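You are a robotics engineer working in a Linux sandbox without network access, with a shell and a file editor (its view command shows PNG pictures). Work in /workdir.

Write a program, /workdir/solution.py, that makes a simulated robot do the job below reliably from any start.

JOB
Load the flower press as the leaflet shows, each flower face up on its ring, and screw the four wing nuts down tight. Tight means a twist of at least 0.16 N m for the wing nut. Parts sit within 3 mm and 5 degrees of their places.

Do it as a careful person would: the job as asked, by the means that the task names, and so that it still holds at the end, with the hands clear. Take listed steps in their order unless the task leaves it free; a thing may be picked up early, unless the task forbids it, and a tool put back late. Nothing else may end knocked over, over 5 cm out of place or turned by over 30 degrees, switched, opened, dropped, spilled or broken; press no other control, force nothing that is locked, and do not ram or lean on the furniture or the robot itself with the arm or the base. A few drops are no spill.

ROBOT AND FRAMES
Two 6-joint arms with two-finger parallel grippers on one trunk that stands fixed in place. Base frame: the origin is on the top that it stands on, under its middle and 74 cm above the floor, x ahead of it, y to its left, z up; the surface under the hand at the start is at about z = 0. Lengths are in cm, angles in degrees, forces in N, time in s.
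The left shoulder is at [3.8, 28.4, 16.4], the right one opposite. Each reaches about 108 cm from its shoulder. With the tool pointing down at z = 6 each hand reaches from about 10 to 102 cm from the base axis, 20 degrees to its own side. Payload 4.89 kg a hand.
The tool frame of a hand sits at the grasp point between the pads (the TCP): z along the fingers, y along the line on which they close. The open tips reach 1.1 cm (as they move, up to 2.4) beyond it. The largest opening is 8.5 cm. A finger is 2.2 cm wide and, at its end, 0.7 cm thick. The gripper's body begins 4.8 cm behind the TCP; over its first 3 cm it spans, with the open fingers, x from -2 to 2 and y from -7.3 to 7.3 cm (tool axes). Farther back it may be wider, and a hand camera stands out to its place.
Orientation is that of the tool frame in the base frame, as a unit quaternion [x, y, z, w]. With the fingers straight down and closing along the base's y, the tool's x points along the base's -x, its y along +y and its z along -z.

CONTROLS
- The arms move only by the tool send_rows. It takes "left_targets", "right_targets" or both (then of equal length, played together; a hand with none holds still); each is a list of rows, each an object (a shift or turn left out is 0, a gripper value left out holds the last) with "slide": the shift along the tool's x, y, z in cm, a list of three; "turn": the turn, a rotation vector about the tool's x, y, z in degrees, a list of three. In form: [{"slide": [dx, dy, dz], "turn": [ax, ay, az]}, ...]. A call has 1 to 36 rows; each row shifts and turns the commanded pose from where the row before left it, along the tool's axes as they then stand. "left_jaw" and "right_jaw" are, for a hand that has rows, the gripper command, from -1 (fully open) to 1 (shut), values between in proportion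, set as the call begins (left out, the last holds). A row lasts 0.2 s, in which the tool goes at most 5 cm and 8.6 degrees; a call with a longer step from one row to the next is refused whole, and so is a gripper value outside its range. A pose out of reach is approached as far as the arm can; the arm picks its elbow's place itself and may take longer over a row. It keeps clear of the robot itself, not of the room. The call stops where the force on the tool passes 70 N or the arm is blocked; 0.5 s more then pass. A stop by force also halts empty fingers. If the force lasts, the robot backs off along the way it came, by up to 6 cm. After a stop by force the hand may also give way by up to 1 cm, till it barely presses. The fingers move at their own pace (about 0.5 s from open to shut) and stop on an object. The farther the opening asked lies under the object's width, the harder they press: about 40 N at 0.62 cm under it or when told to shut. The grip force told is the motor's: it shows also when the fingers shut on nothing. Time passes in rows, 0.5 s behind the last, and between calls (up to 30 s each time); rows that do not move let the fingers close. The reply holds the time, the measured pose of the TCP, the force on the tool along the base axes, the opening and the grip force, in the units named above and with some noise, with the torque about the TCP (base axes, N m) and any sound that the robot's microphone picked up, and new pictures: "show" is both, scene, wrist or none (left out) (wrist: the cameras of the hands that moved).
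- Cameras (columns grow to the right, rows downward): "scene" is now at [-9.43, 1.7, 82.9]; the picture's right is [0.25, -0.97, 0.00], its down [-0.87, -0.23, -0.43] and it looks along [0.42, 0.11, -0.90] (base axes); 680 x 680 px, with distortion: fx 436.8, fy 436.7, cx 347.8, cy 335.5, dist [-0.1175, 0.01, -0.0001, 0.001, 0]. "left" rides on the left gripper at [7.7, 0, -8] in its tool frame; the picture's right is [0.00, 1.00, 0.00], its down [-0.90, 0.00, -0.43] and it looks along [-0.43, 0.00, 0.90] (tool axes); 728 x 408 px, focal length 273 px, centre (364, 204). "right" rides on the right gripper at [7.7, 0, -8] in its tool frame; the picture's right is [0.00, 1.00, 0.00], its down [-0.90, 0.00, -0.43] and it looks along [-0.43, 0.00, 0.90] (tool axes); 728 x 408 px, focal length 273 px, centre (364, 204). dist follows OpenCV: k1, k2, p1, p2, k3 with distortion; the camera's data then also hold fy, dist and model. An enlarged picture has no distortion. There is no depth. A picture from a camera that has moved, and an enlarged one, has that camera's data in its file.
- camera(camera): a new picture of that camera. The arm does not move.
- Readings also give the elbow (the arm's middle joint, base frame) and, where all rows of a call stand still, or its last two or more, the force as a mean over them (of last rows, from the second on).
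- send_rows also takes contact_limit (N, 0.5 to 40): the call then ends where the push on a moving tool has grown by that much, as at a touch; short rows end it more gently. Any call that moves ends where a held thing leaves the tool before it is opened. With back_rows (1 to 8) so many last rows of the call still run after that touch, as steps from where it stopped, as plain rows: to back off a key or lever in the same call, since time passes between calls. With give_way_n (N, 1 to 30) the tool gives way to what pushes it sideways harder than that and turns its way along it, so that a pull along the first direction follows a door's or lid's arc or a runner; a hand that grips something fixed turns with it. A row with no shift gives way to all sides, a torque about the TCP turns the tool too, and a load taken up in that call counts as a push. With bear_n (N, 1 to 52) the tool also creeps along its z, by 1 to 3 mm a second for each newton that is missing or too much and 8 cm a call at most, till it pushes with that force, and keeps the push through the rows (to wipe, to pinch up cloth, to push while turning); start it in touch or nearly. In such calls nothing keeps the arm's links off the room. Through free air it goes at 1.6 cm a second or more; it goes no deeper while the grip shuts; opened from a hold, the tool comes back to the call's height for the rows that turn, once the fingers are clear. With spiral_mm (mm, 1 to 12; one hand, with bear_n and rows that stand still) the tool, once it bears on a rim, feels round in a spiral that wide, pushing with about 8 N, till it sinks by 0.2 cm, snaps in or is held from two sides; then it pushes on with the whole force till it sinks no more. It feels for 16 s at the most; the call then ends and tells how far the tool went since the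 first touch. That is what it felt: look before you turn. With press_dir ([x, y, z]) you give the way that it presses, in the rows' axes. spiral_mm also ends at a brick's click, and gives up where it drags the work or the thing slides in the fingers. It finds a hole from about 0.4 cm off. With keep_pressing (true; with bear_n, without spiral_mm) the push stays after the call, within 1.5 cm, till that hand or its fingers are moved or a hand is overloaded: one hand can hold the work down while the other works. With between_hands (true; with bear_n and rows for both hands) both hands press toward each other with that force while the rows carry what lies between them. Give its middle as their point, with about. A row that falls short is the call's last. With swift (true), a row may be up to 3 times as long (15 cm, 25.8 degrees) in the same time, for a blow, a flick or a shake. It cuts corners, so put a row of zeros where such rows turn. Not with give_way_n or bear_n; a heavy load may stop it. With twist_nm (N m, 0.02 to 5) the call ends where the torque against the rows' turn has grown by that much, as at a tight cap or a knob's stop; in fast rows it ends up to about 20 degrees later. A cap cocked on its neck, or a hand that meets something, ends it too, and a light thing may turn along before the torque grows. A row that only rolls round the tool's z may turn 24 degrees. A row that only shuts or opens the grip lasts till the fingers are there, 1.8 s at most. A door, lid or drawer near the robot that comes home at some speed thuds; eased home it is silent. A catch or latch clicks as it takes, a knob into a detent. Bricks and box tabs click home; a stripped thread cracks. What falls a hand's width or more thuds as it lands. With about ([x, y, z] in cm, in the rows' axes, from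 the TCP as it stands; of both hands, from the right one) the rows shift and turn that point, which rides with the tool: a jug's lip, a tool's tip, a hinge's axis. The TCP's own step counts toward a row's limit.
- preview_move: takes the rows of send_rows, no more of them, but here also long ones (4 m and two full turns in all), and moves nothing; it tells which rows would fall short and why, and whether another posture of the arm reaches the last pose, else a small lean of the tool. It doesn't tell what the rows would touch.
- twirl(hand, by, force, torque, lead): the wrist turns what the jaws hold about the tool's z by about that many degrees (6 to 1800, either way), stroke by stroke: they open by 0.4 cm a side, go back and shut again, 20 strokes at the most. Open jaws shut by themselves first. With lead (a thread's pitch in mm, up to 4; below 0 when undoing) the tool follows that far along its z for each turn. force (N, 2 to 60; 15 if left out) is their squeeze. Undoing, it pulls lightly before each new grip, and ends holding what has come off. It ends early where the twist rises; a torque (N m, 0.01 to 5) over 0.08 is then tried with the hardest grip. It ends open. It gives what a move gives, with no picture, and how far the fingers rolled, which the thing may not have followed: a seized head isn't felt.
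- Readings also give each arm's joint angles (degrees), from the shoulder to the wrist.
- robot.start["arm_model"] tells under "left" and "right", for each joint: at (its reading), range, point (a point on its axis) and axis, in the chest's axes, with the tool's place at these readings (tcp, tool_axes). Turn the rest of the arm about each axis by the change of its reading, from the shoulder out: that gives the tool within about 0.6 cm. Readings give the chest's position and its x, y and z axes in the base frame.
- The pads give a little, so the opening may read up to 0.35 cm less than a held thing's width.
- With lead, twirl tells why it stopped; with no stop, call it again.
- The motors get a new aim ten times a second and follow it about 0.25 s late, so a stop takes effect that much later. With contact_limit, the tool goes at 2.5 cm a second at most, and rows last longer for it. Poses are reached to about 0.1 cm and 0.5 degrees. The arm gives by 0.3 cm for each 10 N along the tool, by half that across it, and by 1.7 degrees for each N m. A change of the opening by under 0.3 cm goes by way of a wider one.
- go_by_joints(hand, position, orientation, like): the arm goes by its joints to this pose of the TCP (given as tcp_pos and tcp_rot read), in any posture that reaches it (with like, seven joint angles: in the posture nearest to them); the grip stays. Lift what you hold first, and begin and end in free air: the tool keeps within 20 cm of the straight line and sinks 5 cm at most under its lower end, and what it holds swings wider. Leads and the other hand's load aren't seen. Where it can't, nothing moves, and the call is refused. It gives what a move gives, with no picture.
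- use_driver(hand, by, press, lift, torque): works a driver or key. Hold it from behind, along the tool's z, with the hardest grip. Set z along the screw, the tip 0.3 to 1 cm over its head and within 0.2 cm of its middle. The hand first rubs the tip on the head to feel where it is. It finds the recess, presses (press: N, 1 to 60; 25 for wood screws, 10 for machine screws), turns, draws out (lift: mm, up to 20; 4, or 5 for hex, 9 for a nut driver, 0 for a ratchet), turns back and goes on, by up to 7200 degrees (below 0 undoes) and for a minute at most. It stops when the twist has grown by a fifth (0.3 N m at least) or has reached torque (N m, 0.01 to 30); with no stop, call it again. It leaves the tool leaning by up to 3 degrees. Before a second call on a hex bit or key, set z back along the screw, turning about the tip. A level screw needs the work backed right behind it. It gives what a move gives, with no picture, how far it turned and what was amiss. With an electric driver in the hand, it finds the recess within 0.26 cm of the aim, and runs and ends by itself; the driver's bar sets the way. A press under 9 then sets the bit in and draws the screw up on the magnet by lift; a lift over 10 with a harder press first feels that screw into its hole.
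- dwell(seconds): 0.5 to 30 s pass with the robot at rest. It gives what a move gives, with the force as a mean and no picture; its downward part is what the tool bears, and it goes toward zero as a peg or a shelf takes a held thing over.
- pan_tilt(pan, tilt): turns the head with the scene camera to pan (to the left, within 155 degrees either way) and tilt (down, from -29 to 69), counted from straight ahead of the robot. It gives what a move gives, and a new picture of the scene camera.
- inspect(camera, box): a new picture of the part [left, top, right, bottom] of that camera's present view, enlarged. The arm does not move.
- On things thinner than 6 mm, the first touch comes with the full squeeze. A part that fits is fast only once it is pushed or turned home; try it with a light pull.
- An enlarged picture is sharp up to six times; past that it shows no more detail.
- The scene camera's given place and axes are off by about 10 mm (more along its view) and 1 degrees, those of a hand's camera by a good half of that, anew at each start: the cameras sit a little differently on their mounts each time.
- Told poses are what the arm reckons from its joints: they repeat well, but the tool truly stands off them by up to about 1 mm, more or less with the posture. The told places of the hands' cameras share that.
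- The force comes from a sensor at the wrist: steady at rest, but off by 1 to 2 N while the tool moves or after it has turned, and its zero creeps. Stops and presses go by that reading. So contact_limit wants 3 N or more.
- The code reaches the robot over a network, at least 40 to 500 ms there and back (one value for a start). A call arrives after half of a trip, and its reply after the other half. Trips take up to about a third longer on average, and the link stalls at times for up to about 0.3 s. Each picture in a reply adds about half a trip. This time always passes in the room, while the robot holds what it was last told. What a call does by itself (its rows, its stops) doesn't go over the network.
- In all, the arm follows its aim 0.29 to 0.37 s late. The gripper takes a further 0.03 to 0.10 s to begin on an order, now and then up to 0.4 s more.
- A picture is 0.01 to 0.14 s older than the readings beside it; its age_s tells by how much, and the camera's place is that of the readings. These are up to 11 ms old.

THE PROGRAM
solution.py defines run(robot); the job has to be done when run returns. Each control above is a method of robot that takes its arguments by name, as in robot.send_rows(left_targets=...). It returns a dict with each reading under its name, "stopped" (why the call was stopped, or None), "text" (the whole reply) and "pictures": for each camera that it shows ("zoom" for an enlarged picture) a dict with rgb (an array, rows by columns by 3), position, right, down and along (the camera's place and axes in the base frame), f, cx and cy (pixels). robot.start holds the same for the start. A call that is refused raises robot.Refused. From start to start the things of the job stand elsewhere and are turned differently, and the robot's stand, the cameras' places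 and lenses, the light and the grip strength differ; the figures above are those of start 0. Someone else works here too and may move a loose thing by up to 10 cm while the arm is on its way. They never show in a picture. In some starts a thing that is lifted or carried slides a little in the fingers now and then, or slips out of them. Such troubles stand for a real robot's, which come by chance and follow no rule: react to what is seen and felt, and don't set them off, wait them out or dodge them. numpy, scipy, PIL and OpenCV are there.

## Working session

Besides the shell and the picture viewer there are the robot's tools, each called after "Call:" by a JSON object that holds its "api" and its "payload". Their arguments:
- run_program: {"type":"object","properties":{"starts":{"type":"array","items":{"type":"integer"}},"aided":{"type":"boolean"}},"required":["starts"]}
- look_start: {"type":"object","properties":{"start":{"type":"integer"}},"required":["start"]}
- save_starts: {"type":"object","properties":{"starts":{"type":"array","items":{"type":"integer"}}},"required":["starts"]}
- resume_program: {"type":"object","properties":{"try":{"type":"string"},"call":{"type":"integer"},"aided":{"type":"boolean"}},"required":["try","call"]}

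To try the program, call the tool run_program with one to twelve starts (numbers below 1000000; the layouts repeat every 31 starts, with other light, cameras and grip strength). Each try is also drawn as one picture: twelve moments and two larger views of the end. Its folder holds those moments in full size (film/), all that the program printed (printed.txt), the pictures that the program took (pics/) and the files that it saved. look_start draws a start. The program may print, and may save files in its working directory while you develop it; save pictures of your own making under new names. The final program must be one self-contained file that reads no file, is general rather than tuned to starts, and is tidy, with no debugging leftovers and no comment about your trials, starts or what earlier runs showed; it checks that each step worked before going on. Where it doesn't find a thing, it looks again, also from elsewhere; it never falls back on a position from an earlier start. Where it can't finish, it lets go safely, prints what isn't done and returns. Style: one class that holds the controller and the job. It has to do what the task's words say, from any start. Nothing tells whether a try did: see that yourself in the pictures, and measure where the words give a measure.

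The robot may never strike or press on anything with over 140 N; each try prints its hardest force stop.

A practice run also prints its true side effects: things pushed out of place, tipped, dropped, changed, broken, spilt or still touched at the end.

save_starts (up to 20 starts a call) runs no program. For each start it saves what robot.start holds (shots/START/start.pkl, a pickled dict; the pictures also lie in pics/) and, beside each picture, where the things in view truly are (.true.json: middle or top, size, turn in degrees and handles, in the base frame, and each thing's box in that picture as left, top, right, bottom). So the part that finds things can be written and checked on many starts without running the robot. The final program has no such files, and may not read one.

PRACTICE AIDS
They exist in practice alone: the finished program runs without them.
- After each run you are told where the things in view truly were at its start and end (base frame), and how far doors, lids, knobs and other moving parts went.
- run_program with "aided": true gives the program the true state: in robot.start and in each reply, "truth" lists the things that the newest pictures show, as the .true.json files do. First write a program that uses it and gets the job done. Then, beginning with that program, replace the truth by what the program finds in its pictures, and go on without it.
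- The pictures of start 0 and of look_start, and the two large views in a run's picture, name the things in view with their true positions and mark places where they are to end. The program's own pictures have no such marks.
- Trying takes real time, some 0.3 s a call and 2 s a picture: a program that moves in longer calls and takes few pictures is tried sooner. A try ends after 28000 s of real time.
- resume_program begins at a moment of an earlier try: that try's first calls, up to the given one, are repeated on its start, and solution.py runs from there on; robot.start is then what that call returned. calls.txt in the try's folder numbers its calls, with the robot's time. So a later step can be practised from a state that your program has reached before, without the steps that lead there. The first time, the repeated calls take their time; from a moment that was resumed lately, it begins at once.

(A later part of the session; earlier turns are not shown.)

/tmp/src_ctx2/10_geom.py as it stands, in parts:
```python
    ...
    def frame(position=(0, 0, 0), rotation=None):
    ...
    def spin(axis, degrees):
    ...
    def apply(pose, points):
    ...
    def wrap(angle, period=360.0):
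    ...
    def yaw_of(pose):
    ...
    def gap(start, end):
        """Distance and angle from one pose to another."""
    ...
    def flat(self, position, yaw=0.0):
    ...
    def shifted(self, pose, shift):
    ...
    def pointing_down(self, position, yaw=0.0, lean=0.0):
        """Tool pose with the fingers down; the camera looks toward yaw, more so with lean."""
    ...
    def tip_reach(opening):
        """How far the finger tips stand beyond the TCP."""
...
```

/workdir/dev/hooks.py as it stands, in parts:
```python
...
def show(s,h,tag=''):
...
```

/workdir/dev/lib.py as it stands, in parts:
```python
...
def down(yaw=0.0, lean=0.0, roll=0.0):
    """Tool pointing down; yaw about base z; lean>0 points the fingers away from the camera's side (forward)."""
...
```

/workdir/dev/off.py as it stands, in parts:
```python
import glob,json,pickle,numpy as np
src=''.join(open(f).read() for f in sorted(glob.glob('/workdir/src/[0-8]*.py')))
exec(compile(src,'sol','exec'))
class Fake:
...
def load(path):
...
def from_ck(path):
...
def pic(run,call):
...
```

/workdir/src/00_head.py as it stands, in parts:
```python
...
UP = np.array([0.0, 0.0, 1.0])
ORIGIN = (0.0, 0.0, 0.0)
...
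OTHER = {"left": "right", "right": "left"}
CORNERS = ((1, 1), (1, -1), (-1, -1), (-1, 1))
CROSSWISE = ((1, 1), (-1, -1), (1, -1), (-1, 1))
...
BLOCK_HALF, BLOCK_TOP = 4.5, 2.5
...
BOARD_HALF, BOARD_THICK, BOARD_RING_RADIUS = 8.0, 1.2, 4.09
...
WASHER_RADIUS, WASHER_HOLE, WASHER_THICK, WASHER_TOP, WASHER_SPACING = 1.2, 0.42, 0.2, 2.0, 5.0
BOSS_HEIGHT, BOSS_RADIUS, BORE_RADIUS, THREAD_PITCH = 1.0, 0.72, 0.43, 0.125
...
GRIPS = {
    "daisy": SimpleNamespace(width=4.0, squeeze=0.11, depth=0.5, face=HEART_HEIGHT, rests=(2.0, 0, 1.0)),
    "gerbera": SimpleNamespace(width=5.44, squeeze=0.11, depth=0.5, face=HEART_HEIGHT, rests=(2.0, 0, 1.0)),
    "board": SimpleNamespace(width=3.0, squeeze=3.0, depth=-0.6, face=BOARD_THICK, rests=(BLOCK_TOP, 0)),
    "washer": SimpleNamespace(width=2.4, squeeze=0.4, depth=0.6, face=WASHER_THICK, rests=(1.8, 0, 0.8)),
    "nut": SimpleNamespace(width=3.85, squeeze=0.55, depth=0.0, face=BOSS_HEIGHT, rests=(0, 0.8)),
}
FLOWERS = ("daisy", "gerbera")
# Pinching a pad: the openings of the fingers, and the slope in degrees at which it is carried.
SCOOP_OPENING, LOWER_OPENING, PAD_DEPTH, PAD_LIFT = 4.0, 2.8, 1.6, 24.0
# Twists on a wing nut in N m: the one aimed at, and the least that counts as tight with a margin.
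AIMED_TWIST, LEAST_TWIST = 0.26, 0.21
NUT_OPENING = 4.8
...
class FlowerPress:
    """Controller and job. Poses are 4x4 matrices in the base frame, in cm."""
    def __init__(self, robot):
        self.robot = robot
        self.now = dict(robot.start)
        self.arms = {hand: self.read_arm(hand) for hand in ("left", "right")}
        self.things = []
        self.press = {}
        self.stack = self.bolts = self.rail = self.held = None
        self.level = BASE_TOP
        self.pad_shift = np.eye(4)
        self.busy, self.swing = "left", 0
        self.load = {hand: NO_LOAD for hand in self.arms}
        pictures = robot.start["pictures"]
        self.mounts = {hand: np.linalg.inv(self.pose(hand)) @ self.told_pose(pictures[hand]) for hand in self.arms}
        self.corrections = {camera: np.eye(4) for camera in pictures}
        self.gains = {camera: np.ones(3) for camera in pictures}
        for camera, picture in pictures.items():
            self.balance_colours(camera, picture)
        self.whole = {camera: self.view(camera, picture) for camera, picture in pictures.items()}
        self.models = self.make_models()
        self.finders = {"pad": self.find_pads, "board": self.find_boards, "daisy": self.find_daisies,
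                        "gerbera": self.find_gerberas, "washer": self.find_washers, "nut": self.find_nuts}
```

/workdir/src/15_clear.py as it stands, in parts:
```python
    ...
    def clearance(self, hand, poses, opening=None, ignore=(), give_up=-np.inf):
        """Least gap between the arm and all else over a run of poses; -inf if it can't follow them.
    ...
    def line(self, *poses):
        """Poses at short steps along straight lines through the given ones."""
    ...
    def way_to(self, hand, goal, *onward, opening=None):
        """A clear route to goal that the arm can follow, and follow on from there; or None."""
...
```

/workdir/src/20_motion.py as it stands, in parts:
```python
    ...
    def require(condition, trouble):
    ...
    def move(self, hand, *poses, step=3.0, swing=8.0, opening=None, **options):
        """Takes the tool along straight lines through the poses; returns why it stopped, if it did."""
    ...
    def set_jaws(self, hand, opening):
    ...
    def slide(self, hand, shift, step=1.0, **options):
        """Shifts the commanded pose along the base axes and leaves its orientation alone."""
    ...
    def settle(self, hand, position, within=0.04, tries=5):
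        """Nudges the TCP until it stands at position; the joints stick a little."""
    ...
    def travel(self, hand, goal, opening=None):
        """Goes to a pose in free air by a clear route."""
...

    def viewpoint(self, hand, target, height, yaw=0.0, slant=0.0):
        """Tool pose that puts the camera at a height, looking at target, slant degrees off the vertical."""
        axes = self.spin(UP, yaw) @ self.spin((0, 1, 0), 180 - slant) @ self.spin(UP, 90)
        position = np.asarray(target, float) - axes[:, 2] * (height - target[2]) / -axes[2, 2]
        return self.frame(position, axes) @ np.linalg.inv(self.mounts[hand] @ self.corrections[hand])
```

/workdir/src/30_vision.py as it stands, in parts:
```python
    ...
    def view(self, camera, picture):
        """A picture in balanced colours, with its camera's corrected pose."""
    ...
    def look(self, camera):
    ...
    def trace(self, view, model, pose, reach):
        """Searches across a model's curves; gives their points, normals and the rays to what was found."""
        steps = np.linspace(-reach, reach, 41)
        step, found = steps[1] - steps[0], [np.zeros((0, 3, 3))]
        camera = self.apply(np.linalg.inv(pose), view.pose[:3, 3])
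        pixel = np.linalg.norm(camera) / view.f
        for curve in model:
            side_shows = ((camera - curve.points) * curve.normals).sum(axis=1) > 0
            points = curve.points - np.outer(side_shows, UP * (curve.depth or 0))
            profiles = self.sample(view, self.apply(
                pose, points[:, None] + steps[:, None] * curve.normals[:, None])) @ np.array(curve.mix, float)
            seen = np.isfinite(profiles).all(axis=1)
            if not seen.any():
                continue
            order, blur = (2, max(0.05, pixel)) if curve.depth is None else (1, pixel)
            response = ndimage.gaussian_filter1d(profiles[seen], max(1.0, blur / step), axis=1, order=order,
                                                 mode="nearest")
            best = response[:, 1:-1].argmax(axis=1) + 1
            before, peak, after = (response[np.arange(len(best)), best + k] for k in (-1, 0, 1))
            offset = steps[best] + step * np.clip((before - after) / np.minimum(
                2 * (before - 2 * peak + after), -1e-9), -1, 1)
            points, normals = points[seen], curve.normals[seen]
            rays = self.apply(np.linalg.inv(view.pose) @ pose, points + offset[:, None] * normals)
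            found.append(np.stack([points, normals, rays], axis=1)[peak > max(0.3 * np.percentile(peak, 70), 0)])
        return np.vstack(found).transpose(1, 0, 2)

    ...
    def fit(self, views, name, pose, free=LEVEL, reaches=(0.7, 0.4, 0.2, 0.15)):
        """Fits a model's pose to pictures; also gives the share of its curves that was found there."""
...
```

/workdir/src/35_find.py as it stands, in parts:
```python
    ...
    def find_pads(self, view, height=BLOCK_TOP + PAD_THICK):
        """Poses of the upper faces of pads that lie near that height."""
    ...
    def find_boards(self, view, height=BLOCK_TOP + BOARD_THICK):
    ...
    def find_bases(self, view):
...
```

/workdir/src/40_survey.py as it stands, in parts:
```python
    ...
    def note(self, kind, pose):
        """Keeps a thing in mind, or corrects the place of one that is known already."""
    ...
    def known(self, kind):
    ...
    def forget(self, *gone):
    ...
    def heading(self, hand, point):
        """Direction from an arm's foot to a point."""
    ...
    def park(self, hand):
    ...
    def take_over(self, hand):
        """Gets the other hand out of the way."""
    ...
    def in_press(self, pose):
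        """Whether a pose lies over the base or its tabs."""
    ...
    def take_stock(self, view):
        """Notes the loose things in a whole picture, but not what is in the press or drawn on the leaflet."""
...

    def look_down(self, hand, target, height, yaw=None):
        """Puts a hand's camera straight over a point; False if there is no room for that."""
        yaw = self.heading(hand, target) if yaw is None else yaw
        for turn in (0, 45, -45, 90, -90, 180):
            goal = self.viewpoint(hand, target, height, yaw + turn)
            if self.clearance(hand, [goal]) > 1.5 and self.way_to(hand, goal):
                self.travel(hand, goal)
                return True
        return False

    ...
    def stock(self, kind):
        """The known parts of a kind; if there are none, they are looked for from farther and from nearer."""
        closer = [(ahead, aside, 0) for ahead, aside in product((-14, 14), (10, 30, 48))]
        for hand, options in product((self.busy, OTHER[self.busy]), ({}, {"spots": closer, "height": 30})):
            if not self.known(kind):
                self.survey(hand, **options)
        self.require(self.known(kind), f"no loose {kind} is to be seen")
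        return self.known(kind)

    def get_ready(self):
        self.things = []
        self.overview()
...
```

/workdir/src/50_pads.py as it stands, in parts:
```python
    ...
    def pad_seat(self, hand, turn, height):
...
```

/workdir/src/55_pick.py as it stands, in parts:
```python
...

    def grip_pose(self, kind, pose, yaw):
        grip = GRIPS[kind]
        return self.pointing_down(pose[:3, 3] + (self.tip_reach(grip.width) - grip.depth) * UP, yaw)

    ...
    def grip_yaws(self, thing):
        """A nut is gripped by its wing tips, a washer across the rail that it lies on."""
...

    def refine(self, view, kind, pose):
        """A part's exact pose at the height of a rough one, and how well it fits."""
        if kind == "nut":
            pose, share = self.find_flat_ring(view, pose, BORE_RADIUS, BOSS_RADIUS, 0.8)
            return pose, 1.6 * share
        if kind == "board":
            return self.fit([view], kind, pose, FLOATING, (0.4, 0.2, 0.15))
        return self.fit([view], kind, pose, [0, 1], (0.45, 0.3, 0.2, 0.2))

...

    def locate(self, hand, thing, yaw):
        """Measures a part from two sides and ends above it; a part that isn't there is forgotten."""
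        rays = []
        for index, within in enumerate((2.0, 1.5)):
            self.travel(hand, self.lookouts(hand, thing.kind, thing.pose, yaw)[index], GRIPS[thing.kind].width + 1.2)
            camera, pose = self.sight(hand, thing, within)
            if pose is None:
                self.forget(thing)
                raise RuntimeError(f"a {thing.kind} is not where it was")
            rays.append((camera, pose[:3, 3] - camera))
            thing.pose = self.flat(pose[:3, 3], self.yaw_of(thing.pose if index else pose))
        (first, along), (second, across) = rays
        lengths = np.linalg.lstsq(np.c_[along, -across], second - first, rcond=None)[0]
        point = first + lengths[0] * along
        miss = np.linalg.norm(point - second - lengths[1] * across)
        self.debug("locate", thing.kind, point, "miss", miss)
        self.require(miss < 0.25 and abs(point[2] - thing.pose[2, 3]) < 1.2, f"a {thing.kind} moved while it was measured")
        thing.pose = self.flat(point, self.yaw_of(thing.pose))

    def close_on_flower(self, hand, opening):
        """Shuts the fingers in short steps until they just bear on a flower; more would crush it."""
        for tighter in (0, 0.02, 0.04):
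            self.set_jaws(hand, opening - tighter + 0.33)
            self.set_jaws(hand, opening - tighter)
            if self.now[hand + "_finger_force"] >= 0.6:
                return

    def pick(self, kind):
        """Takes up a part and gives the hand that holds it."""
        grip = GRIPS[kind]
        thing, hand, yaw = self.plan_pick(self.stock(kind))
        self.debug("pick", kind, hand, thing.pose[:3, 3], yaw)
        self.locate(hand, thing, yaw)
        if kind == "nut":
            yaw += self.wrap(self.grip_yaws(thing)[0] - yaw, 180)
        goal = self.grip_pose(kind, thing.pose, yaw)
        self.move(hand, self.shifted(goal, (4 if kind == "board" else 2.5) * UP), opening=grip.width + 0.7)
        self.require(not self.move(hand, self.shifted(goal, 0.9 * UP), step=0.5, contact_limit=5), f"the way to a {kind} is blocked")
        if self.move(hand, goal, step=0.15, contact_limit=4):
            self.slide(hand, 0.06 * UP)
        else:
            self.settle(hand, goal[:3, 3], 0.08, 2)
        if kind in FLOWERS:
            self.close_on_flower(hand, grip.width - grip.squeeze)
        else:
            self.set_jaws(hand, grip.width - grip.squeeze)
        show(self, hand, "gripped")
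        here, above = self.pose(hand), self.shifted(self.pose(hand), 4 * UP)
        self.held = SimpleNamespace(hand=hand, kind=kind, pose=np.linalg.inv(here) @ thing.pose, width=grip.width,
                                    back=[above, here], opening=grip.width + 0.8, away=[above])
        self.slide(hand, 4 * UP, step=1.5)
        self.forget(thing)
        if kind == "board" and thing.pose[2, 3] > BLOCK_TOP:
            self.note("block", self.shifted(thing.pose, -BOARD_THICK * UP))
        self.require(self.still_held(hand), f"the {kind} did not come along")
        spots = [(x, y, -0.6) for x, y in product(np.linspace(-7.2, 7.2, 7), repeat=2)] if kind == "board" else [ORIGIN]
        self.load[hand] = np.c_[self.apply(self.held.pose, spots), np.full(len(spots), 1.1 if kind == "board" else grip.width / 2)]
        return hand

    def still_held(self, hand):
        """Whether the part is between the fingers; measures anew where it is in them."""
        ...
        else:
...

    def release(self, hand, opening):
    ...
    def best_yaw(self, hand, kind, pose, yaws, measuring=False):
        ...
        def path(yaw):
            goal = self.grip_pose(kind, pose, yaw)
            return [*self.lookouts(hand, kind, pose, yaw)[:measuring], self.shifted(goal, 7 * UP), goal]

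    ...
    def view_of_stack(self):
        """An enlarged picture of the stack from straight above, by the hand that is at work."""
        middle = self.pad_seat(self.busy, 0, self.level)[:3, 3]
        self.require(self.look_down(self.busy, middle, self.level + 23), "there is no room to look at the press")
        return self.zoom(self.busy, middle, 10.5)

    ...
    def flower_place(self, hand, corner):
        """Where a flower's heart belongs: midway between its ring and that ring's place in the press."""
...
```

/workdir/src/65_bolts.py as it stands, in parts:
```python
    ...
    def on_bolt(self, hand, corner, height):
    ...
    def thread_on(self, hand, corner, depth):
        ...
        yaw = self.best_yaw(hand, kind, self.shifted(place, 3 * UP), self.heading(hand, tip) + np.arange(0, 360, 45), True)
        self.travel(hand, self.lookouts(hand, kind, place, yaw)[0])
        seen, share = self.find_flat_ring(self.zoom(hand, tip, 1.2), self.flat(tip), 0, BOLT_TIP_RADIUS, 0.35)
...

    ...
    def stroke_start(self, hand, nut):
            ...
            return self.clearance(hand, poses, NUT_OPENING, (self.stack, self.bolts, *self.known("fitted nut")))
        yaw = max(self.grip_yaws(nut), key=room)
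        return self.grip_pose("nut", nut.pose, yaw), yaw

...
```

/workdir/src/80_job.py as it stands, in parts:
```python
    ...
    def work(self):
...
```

```bash
cd /workdir; python3 - <<'P'
def sub(p,a,b,n=1):
    p='/workdir/src/'+p; s=open(p).read(); assert s.count(a)>=1,(p,a); open(p,'w').write(s.replace(a,b) if n==0 else s.replace(a,b,n))
def between(p,a,b,new):
    p='/workdir/src/'+p; s=open(p).read(); i=s.index(a); j=s.index(b,i); open(p,'w').write(s[:i]+new+s[j:])
sub('00_head.py','''    "nut": SimpleNamespace(width=3.85, squeeze=0.55, depth=0.0, face=BOSS_HEIGHT, rests=(0, 0.8)),
''','''    "nut": SimpleNamespace(width=3.85, squeeze=0.55, depth=0.0, face=BOSS_HEIGHT, rests=(0, 0.8)),
    "boss": SimpleNamespace(width=1.44, squeeze=0.4, depth=0.7, face=BOSS_HEIGHT, rests=(0, 0.8)),
''')
sub('00_head.py','''FLOWERS = ("daisy", "gerbera")
''','''FLOWERS = ("daisy", "gerbera")
FINGER_HALF = 1.1
# How far the idle arm may be swung outward, and how far a hand may lean to reach in beside an arm's foot.
SWINGS, LEANS = (0, 90, 145), (-20, -35, -50, -65)
''')
sub('00_head.py','''        self.things = []
''','''        self.things, self.rail_places = [], []
''')
between('55_pick.py','    def grip_pose(','    def refine(','''    def grip_pose(self, grip, pose, yaw, lean=0):
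        """Tool pose for a grip on a part; a finger that leans reaches down with its corner."""
        size = GRIPS[grip]
        corner = pose[:3, 3] + self.spin(UP, yaw) @ (FINGER_HALF * np.cos(np.radians(2 * lean)), 0, -size.depth)
        return self.pointing_down(corner, yaw, lean) @ self.frame((FINGER_HALF, 0, -self.tip_reach(size.width)))

    def lookouts(self, grip, pose, yaw, lean=0):
        """Two tool poses above a part: one with the camera over it, one ready to go down."""
        ready = self.shifted(self.grip_pose(grip, pose, yaw, lean), (8 if grip == "board" else 4.5) * UP)
        return [self.shifted(ready, self.spin(UP, yaw) @ (self.mounts["left"][0, 3], 0, 5)), ready]

    def grips(self, thing, lean=0):
        """Grips and yaws for a part: a washer across its rail, a nut by its wing tips or, to move it, by its boss."""
        yaw = self.yaw_of(thing.pose)
        if thing.kind == "nut" and lean:
            return [(grip, yaw + turn + half) for grip, turn in (
                ("boss", 0), ("boss", 25), ("boss", -25), ("nut", 90), ("nut", 78), ("nut", 102)) for half in (0, 180)]
        if thing.kind == "nut":
            return [("nut", yaw + 90), ("nut", yaw + 270)]
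        if thing.kind == "washer" and self.rail is not None and abs(thing.pose[2, 3] - WASHER_TOP) < 0.3:
            return [("washer", self.rail), ("washer", self.rail + 180)]
        return [(thing.kind, turn) for turn in range(0, 360, 30)]

    def pick_plans(self, things, leans):
        """Ways to grip one of the parts, those with enough room and little travel first."""
        plans = []
        for thing, hand, lean in product(things, self.arms, leans):
            for grip, yaw in self.grips(thing, lean):
                path = [*self.lookouts(grip, thing.pose, yaw, lean), self.grip_pose(grip, thing.pose, yaw, lean)]
                room = self.clearance(hand, self.line(*path), GRIPS[grip].width + 1.2, (thing, self.stack, "table", "parked"), -1)
                roll = abs(self.wrap(yaw - self.heading(hand, thing.pose[:3, 3])))
                merit = min(room, 1.5) - self.gap(self.pose(hand), path[0])[0] / 200 - roll / 500 + lean / 60
                if room > -1:
                    plans.append(SimpleNamespace(merit=merit, room=room, thing=thing, hand=hand, grip=grip, yaw=yaw,
                                                 lean=lean, path=path))
        return sorted(plans, key=lambda plan: -plan.merit)

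    def plan_pick(self, things):
        """A way to grip a part, upright if there is room for that; strays in the press come first."""
        things = [thing for thing in things if self.in_press(thing.pose)] or things
        leans = [(0,), LEANS] if things[0].kind in ("washer", "nut") else [(0,)]
        for least, some, self.swing in product((0, -1), leans, SWINGS):
            for plan in self.pick_plans(things, some)[:12]:
                if plan.room > least:
                    self.take_over(plan.hand)
                    if self.way_to(plan.hand, *plan.path):
                        return plan
        raise RuntimeError(f"no hand has room to grip a {things[0].kind}")

''')
sub('55_pick.py','''    def locate(self, hand, thing, yaw):''','''    def locate(self, hand, thing, yaw, lean=0):''')
sub('55_pick.py','''self.lookouts(hand, thing.kind, thing.pose, yaw)[index]''','''self.lookouts(thing.kind, thing.pose, yaw, lean)[index]''')
between('55_pick.py','    def close_on_flower(','    def still_held(','''    def close_on_flower(self, hand, opening):
        """Shuts the fingers in short steps until they just bear on a flower; more would crush it."""
        for tighter in np.arange(7) * 0.03:
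            self.set_jaws(hand, opening - tighter + 0.33)
            self.set_jaws(hand, opening - tighter)
            if self.now[hand + "_finger_force"] >= 0.45:
                return

    def take_up(self, plan):
        """Measures a part, grips it and lifts it."""
        thing, hand, kind, grip = plan.thing, plan.hand, plan.thing.kind, GRIPS[plan.grip]
        self.debug("pick", kind, hand, thing.pose[:3, 3], plan.grip, plan.yaw, plan.lean, plan.room, self.swing)
        yaw = plan.yaw - self.yaw_of(thing.pose)
        self.locate(hand, thing, plan.yaw, plan.lean)
        yaw = plan.yaw + self.wrap(yaw + self.yaw_of(thing.pose) - plan.yaw, 180) * (kind == "nut")
        goal = self.grip_pose(plan.grip, thing.pose, yaw, plan.lean)
        self.move(hand, self.shifted(goal, (4 if kind == "board" else 2.5) * UP), opening=grip.width + 0.7 - plan.lean / 100)
        self.require(not self.move(hand, self.shifted(goal, 0.9 * UP), step=0.5, contact_limit=5), f"the way to a {kind} is blocked")
        if self.move(hand, goal, step=0.15, contact_limit=4):
            self.slide(hand, 0.06 * UP)
        else:
            self.settle(hand, goal[:3, 3], 0.08, 2)
        if kind in FLOWERS:
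            self.close_on_flower(hand, grip.width - grip.squeeze)
        else:
            self.set_jaws(hand, grip.width - grip.squeeze)
        show(self, hand, "gripped")
        here, above = self.pose(hand), self.shifted(self.pose(hand), 4 * UP)
        self.held = SimpleNamespace(hand=hand, kind=kind, pose=np.linalg.inv(here) @ thing.pose, width=grip.width,
                                    back=[above, here], opening=grip.width + 0.8, away=[above])
        self.slide(hand, 4 * UP, step=1.5)
        self.require(self.still_held(hand), f"the {kind} did not come along")
        self.forget(thing)
        if kind == "board" and thing.pose[2, 3] > BLOCK_TOP:
            self.note("block", self.shifted(thing.pose, -BOARD_THICK * UP))
        if kind == "washer" and not plan.lean and abs(thing.pose[2, 3] - WASHER_TOP) < 0.3:
            self.rail_places.append(self.flat(thing.pose[:3, 3], yaw))
        spots = [(x, y, -0.6) for x, y in product(np.linspace(-7.2, 7.2, 7), repeat=2)] if kind == "board" else [ORIGIN]
        radius = 1.1 if kind == "board" else GRIPS[kind].width / 2
        self.load[hand] = np.c_[self.apply(self.held.pose, spots), np.full(len(spots), radius)]

    def set_aside(self, plan):
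        """Sets a part that was taken with a leaning hand down where an upright one can grip it."""
        hand, kind = plan.hand, plan.thing.kind
        if kind == "washer":
            places = [place @ self.flat(ORIGIN, half) for place in self.rail_places for half in (0, 180)]
        else:
            places = [block.pose @ self.flat(BOSS_HEIGHT * UP, turn) for block in self.known("block") for turn in range(0, 360, 45)]
        goals = [self.pointing_down(place[:3, 3], self.yaw_of(place), plan.lean) @ self.frame(-self.held.pose[:3, 3])
                 for place in places]
        rooms = [min(self.clearance(hand, [self.shifted(goal, 2 * UP)]), 1.0) - self.gap(self.pose(hand), goal) @ np.array([0.005, 0.002])
                 for goal in goals]
        goals = (goals[index] for index in np.argsort(rooms)[::-1] if rooms[index] > -1)
        goal = next((goal for goal in goals if self.way_to(hand, self.shifted(goal, 4 * UP), goal)), None)
        self.require(goal is not None, f"there is no place to set a {kind} down")
        self.travel(hand, self.shifted(goal, 4 * UP))
        self.require(self.still_held(hand), f"the {kind} has slipped out")
        self.move(hand, self.shifted(goal, 0.8 * UP), step=1.0)
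        self.move(hand, goal, step=0.15, contact_limit=4)
        pose = self.pose(hand) @ self.held.pose
        self.note(kind, self.flat(pose[:3, 3], self.yaw_of(pose)))
        self.release(hand, self.held.opening)
        self.slide(hand, 5 * UP, step=1.5)

    def pick(self, kind):
        """Takes up a part with an upright hand and gives that hand."""
        for _ in range(3):
            plan = self.plan_pick(self.stock(kind))
            self.take_up(plan)
            if not plan.lean:
                return plan.hand
            self.set_aside(plan)
        raise RuntimeError(f"no {kind} lies where it can be gripped upright")

''')
sub('55_pick.py','''*self.lookouts(hand, kind, pose, yaw)[:measuring]''','''*self.lookouts(kind, pose, yaw)[:measuring]''')
sub('65_bolts.py','''self.lookouts(hand, kind, place, yaw)[0]''','''self.lookouts(kind, place, yaw)[0]''')
sub('65_bolts.py','''max(self.grip_yaws(nut), key=room)''','''max((yaw for _, yaw in self.grips(nut)), key=room)''')
# view of the stack clear of the fingers
between('20_motion.py','    def viewpoint(','        return self.frame(position, axes)','''    def viewpoint(self, hand, position, yaw, slant):
        """Tool pose that puts the camera at a position, looking down and slant degrees toward yaw."""
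        axes = self.spin(UP, yaw) @ self.spin((0, 1, 0), 180 - slant) @ self.spin(UP, 90)
''')
sub('40_survey.py','''    def look_down(self, hand, target, height, yaw=None):''','''    def look_down(self, hand, target, height, yaw=None, slant=0):''')
sub('40_survey.py','''self.viewpoint(hand, target, height, yaw + turn)''','''self.viewpoint(hand, (*target[:2], height), yaw + turn, slant)''')
sub('55_pick.py','''        """An enlarged picture of the stack from straight above, by the hand that is at work."""''','''        """An enlarged picture of the stack from straight above, past the fingers of the hand that is at work."""''')
sub('55_pick.py','''self.look_down(self.busy, middle, self.level + 23)''','''self.look_down(self.busy, middle, self.level + 25, slant=-13)''')
# absolute contrast
sub('30_vision.py','''            response = ndimage.gaussian_filter1d(profiles[seen], max(1.0, blur / step), axis=1, order=order,
                                                 mode="nearest")
''','''            sigma = max(1.0, blur / step)
            response = ndimage.gaussian_filter1d(profiles[seen], sigma, axis=1, order=order, mode="nearest") * sigma ** order
''')
sub('30_vision.py','''[peak > max(0.3 * np.percentile(peak, 70), 0)]''','''[peak > max(0.3 * np.percentile(peak, 70), 3.0)]''')
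# head look as a fallback
sub('40_survey.py','''        for hand, options in product(''','''        if not self.known(kind):
            self.swing = SWINGS[-1]
            for hand in (self.busy, OTHER[self.busy]):
                self.park(hand)
            self.take_stock(self.look("scene"))
            self.swing = 0
        for hand, options in product(''')
P
cat > dev/o12.py <<'P'
exec(open('dev/off.py').read())
s=from_ck('runs/041_start1/ck_s1_100.pkl') if 0 else None
s=from_ck(glob.glob('runs/041_start1/ck_s1_*')[0]); s.things=[t for t in s.things if t.kind in('stack','bolts','pot','leaflet','wall')]
s.take_stock(s.view('scene',load('runs/044_start1/pics/026_scene.png')))
print([(t.kind,*t.pose[:3,3].round(1).tolist(),round(s.yaw_of(t.pose))) for t in s.things])
# fits with the contrast floor
run='runs/041_start2'; s=from_ck(glob.glob(run+'/ck_s2_*')[0])
for call in (160,188,193,263):
    v=s.view('left',load(pic(run,call))); tool=v.told@np.linalg.inv(s.mounts['left']); print(call,s.refine(v,'daisy',s.flat(s.apply(tool,(0,0,1.7))))[1])
for call in (205,):
    v=s.view('left',load(pic(run,call))); seat=s.pad_seat('left',0,s.level); print(s.fit([v],'pad',seat)[1],[s.refine(v,'daisy',s.flat(s.flower_place('left',c)))[1] for c in CORNERS])
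s=from_ck(glob.glob(run+'/ck_s7_*')[0]); v=s.view('right',load(pic(run,620))); print([s.refine(v,'washer',s.flat(s.on_bolt('right',c,6.3)))[1] for c in CROSSWISE], s.fit([v],'board',s.pad_seat('right',0,6.1))[1])
for n in range(16):
    s=FlowerPress(Fake(n)); v=s.whole['scene']; print(n,len(s.find_bases(v)),len(s.find_boards(v)),len(s.find_pads(v)),end=' | ')
P
python3 dev/o12.py
```

```text
[('pot', 60.3, 52.2, 13.0, 0), ('leaflet', 52.2, -2.7, 0.0, 2), ('wall', 71.6, -2.0, 26.7, 0), ('stack', 30.5, 3.1, 1.8, 0), ('bolts', 30.5, 3.1, 1.8, 0), ('board', 17.7, -13.1, 3.9, 72), ('daisy', 45.7, 9.3, 2.3, 0), ('gerbera', 47.5, -20.2, 2.3, 0), ('washer', 32.0, -34.2, 2.0, 0), ('washer', 36.8, -35.0, 2.0, 0), ('washer', 41.9, -36.0, 2.0, 0), ('washer', 46.7, -36.6, 2.0, 0), ('nut', 11.7, -30.6, 1.0, 103), ('nut', 14.9, -37.6, 1.0, 108), ('nut', 25.1, -43.1, 1.0, 131), ('nut', 33.8, -16.3, 1.0, 161)]
160 0.75
188 0.0
193 0.2222222222222222
263 0.2222222222222222
0.9555555555555556 [np.float64(1.0), 0.0, 0.0, 0.0]
[np.float64(0.6388888888888888), np.float64(0.8472222222222222), np.float64(0.8055555555555556), np.float64(0.16666666666666666)] 0.8881578947368421
0 1 1 1 | 1 1 1 0 | 2 1 1 0 | 3 1 1 1 | 4 1 1 0 | 5 1 1 0 | 6 1 1 1 | 7 1 1 0 | 8 1 1 0 | 9 1 1 0 | 10 1 1 1 | 11 1 0 1 | 12 1 1 1 | 13 1 1 1 | 14 1 1 0 | 15 1 1 0 | 
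```

```bash
cd /workdir; ls; wc -l src/*.py dev/*.py; cat dev/mk.sh dev/full.py dev/res.py dev/hooks.py
```

```text
__pycache__
dev
pics
runs
shots
solution.py
src
start0
   104 src/00_head.py
   133 src/10_geom.py
   139 src/15_clear.py
    95 src/20_motion.py
   208 src/30_vision.py
   137 src/35_find.py
   191 src/40_survey.py
   160 src/50_pads.py
   261 src/55_pick.py
    27 src/60_board.py
   116 src/65_bolts.py
    76 src/80_job.py
    19 dev/e1.py
    15 dev/e10.py
    21 dev/e11.py
    36 dev/e12.py
     6 dev/e13.py
     6 dev/e14.py
    25 dev/e15.py
     5 dev/e16.py
    30 dev/e17.py
    28 dev/e18.py
    30 dev/e2.py
    12 dev/e3.py
    16 dev/e4.py
    48 dev/e5.py
     8 dev/e6.py
    18 dev/e7.py
    10 dev/e8.py
    12 dev/e9.py
     1 dev/full.py
    37 dev/hooks.py
    48 dev/lib.py
    44 dev/m1.py
    42 dev/m2.py
    18 dev/m3.py
     9 dev/mont.py
    24 dev/o1.py
    26 dev/o10.py
    22 dev/o11.py
    14 dev/o12.py
    24 dev/o2.py
     2 dev/o3.py
    12 dev/o4.py
    13 dev/o5.py
    46 dev/o6.py
     6 dev/o7.py
    19 dev/o8.py
    18 dev/o9.py
    35 dev/off.py
     5 dev/pm.py
     2 dev/res.py
    38 dev/vis.py
  2497 total
#!/bin/bash
# mk.sh experiment.py [checkpoint.pkl]
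cat /workdir/src/[0-8]*.py /workdir/dev/hooks.py "$1" > /workdir/solution.py
if [ -n "$2" ]; then python3 - "$2" >> /workdir/solution.py <<'P'
import sys,pickle,base64,zlib
d=pickle.load(open(sys.argv[1],'rb'))
for p in d['start']['pictures'].values(): p['rgb']=getattr(p['rgb'],'shape',p['rgb'])
print('BLOB=%r'%base64.b85encode(zlib.compress(pickle.dumps(d))).decode())
P
fi
python3 -m py_compile /workdir/solution.py

def run(robot):
    restore(robot,BLOB).work()

import pickle, os
np.set_printoptions(precision=2,suppress=True,linewidth=200)
def _debug(s,*a):
    print(f"[{s.now['t']:.0f}s #{getattr(s,'ncalls',0)}]",*[round(float(x),3) if isinstance(x,(float,np.floating)) else x for x in a],file=open('log.txt','a'))
FlowerPress.debug=_debug
_call=FlowerPress.call
def _counted(s,control,**k):
    s.ncalls=getattr(s,'ncalls',0)+1
    r=_call(s,control,**k)
    keys=set(r)-{'text','pictures'}
    extra=[l for l in r['text'].splitlines() if l.split(':')[0] not in keys or l.split(':')[0] not in _START]
    print(f"#{s.ncalls} {control}",{a:(b if not a.endswith('targets') else len(b)) for a,b in k.items()},*[f"{h[0]}={r.get(h+'_tcp_pos')} j={r.get(h+'_joint angles')} w={r.get(h+'_width')} F={r.get(h+'_wrist_force')}" for h in ('left','right') if h+'_targets' in k],' | '.join(extra)[:600],file=open('text.txt','a'))
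    return r
_START={'t','chest position','chest axes','head pan, tilt'}|{h+'_'+x for h in ('left','right') for x in ('tcp_pos','tcp_rot','wrist_force','torque','width','finger_force','joint angles','elbow')}
FlowerPress.call=_counted
STATE=('things','press','stack','bolts','corrections','gains','mounts','load','ncalls')
def checkpoint(s,name):
    d={k:v for k,v in s.__dict__.items() if k not in ('robot','now','arms','models','finders','whole')}
    d['told']=s.whole['scene'].told
    d['start']={'arm_model':s.robot.start['arm_model'],'pictures':{c:{**p,'rgb':p['rgb'].shape} for c,p in s.robot.start['pictures'].items()}}
    pickle.dump(d,open(f'ck_{name}_{s.ncalls}.pkl','wb')); s.debug('checkpoint',name)
def restore(robot,blob):
    import base64,zlib
    d=pickle.loads(zlib.decompress(base64.b85decode(blob)))
    st=d.pop('start')
    for p in st['pictures'].values(): p['rgb']=np.zeros(p['rgb'],np.uint8)
    robot.start.update(st)
    s=FlowerPress(robot); s.whole['scene'].told=d.pop('told'); s.__dict__.update(d); return s
def show(s,h,tag=''):
    t=s.now
    s.debug(tag, h, t[h+'_tcp_pos'], 'F', t[h+'_wrist_force'], 'T', t[h+'_torque'], 'w', t[h+'_width'], t[h+'_finger_force'], t.get('stopped') or '')
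def truth(rep,name):
    return [(t['centre'],t['yaw'],t['tilt']) for t in rep.get('truth',[]) if t['name']==name and abs(t['centre'][0]-31)<12] or ''
def bevelfix(s):
    for h in s.arms: s.corrections[h]=np.linalg.inv(s.mounts[h])@s.frame((0,0,0.13))@s.mounts[h]@s.corrections[h]
    T=s.whole['scene'].told; s.corrections['scene']=np.linalg.inv(T)@s.frame((0,0,-0.13))@T@s.corrections['scene']
```

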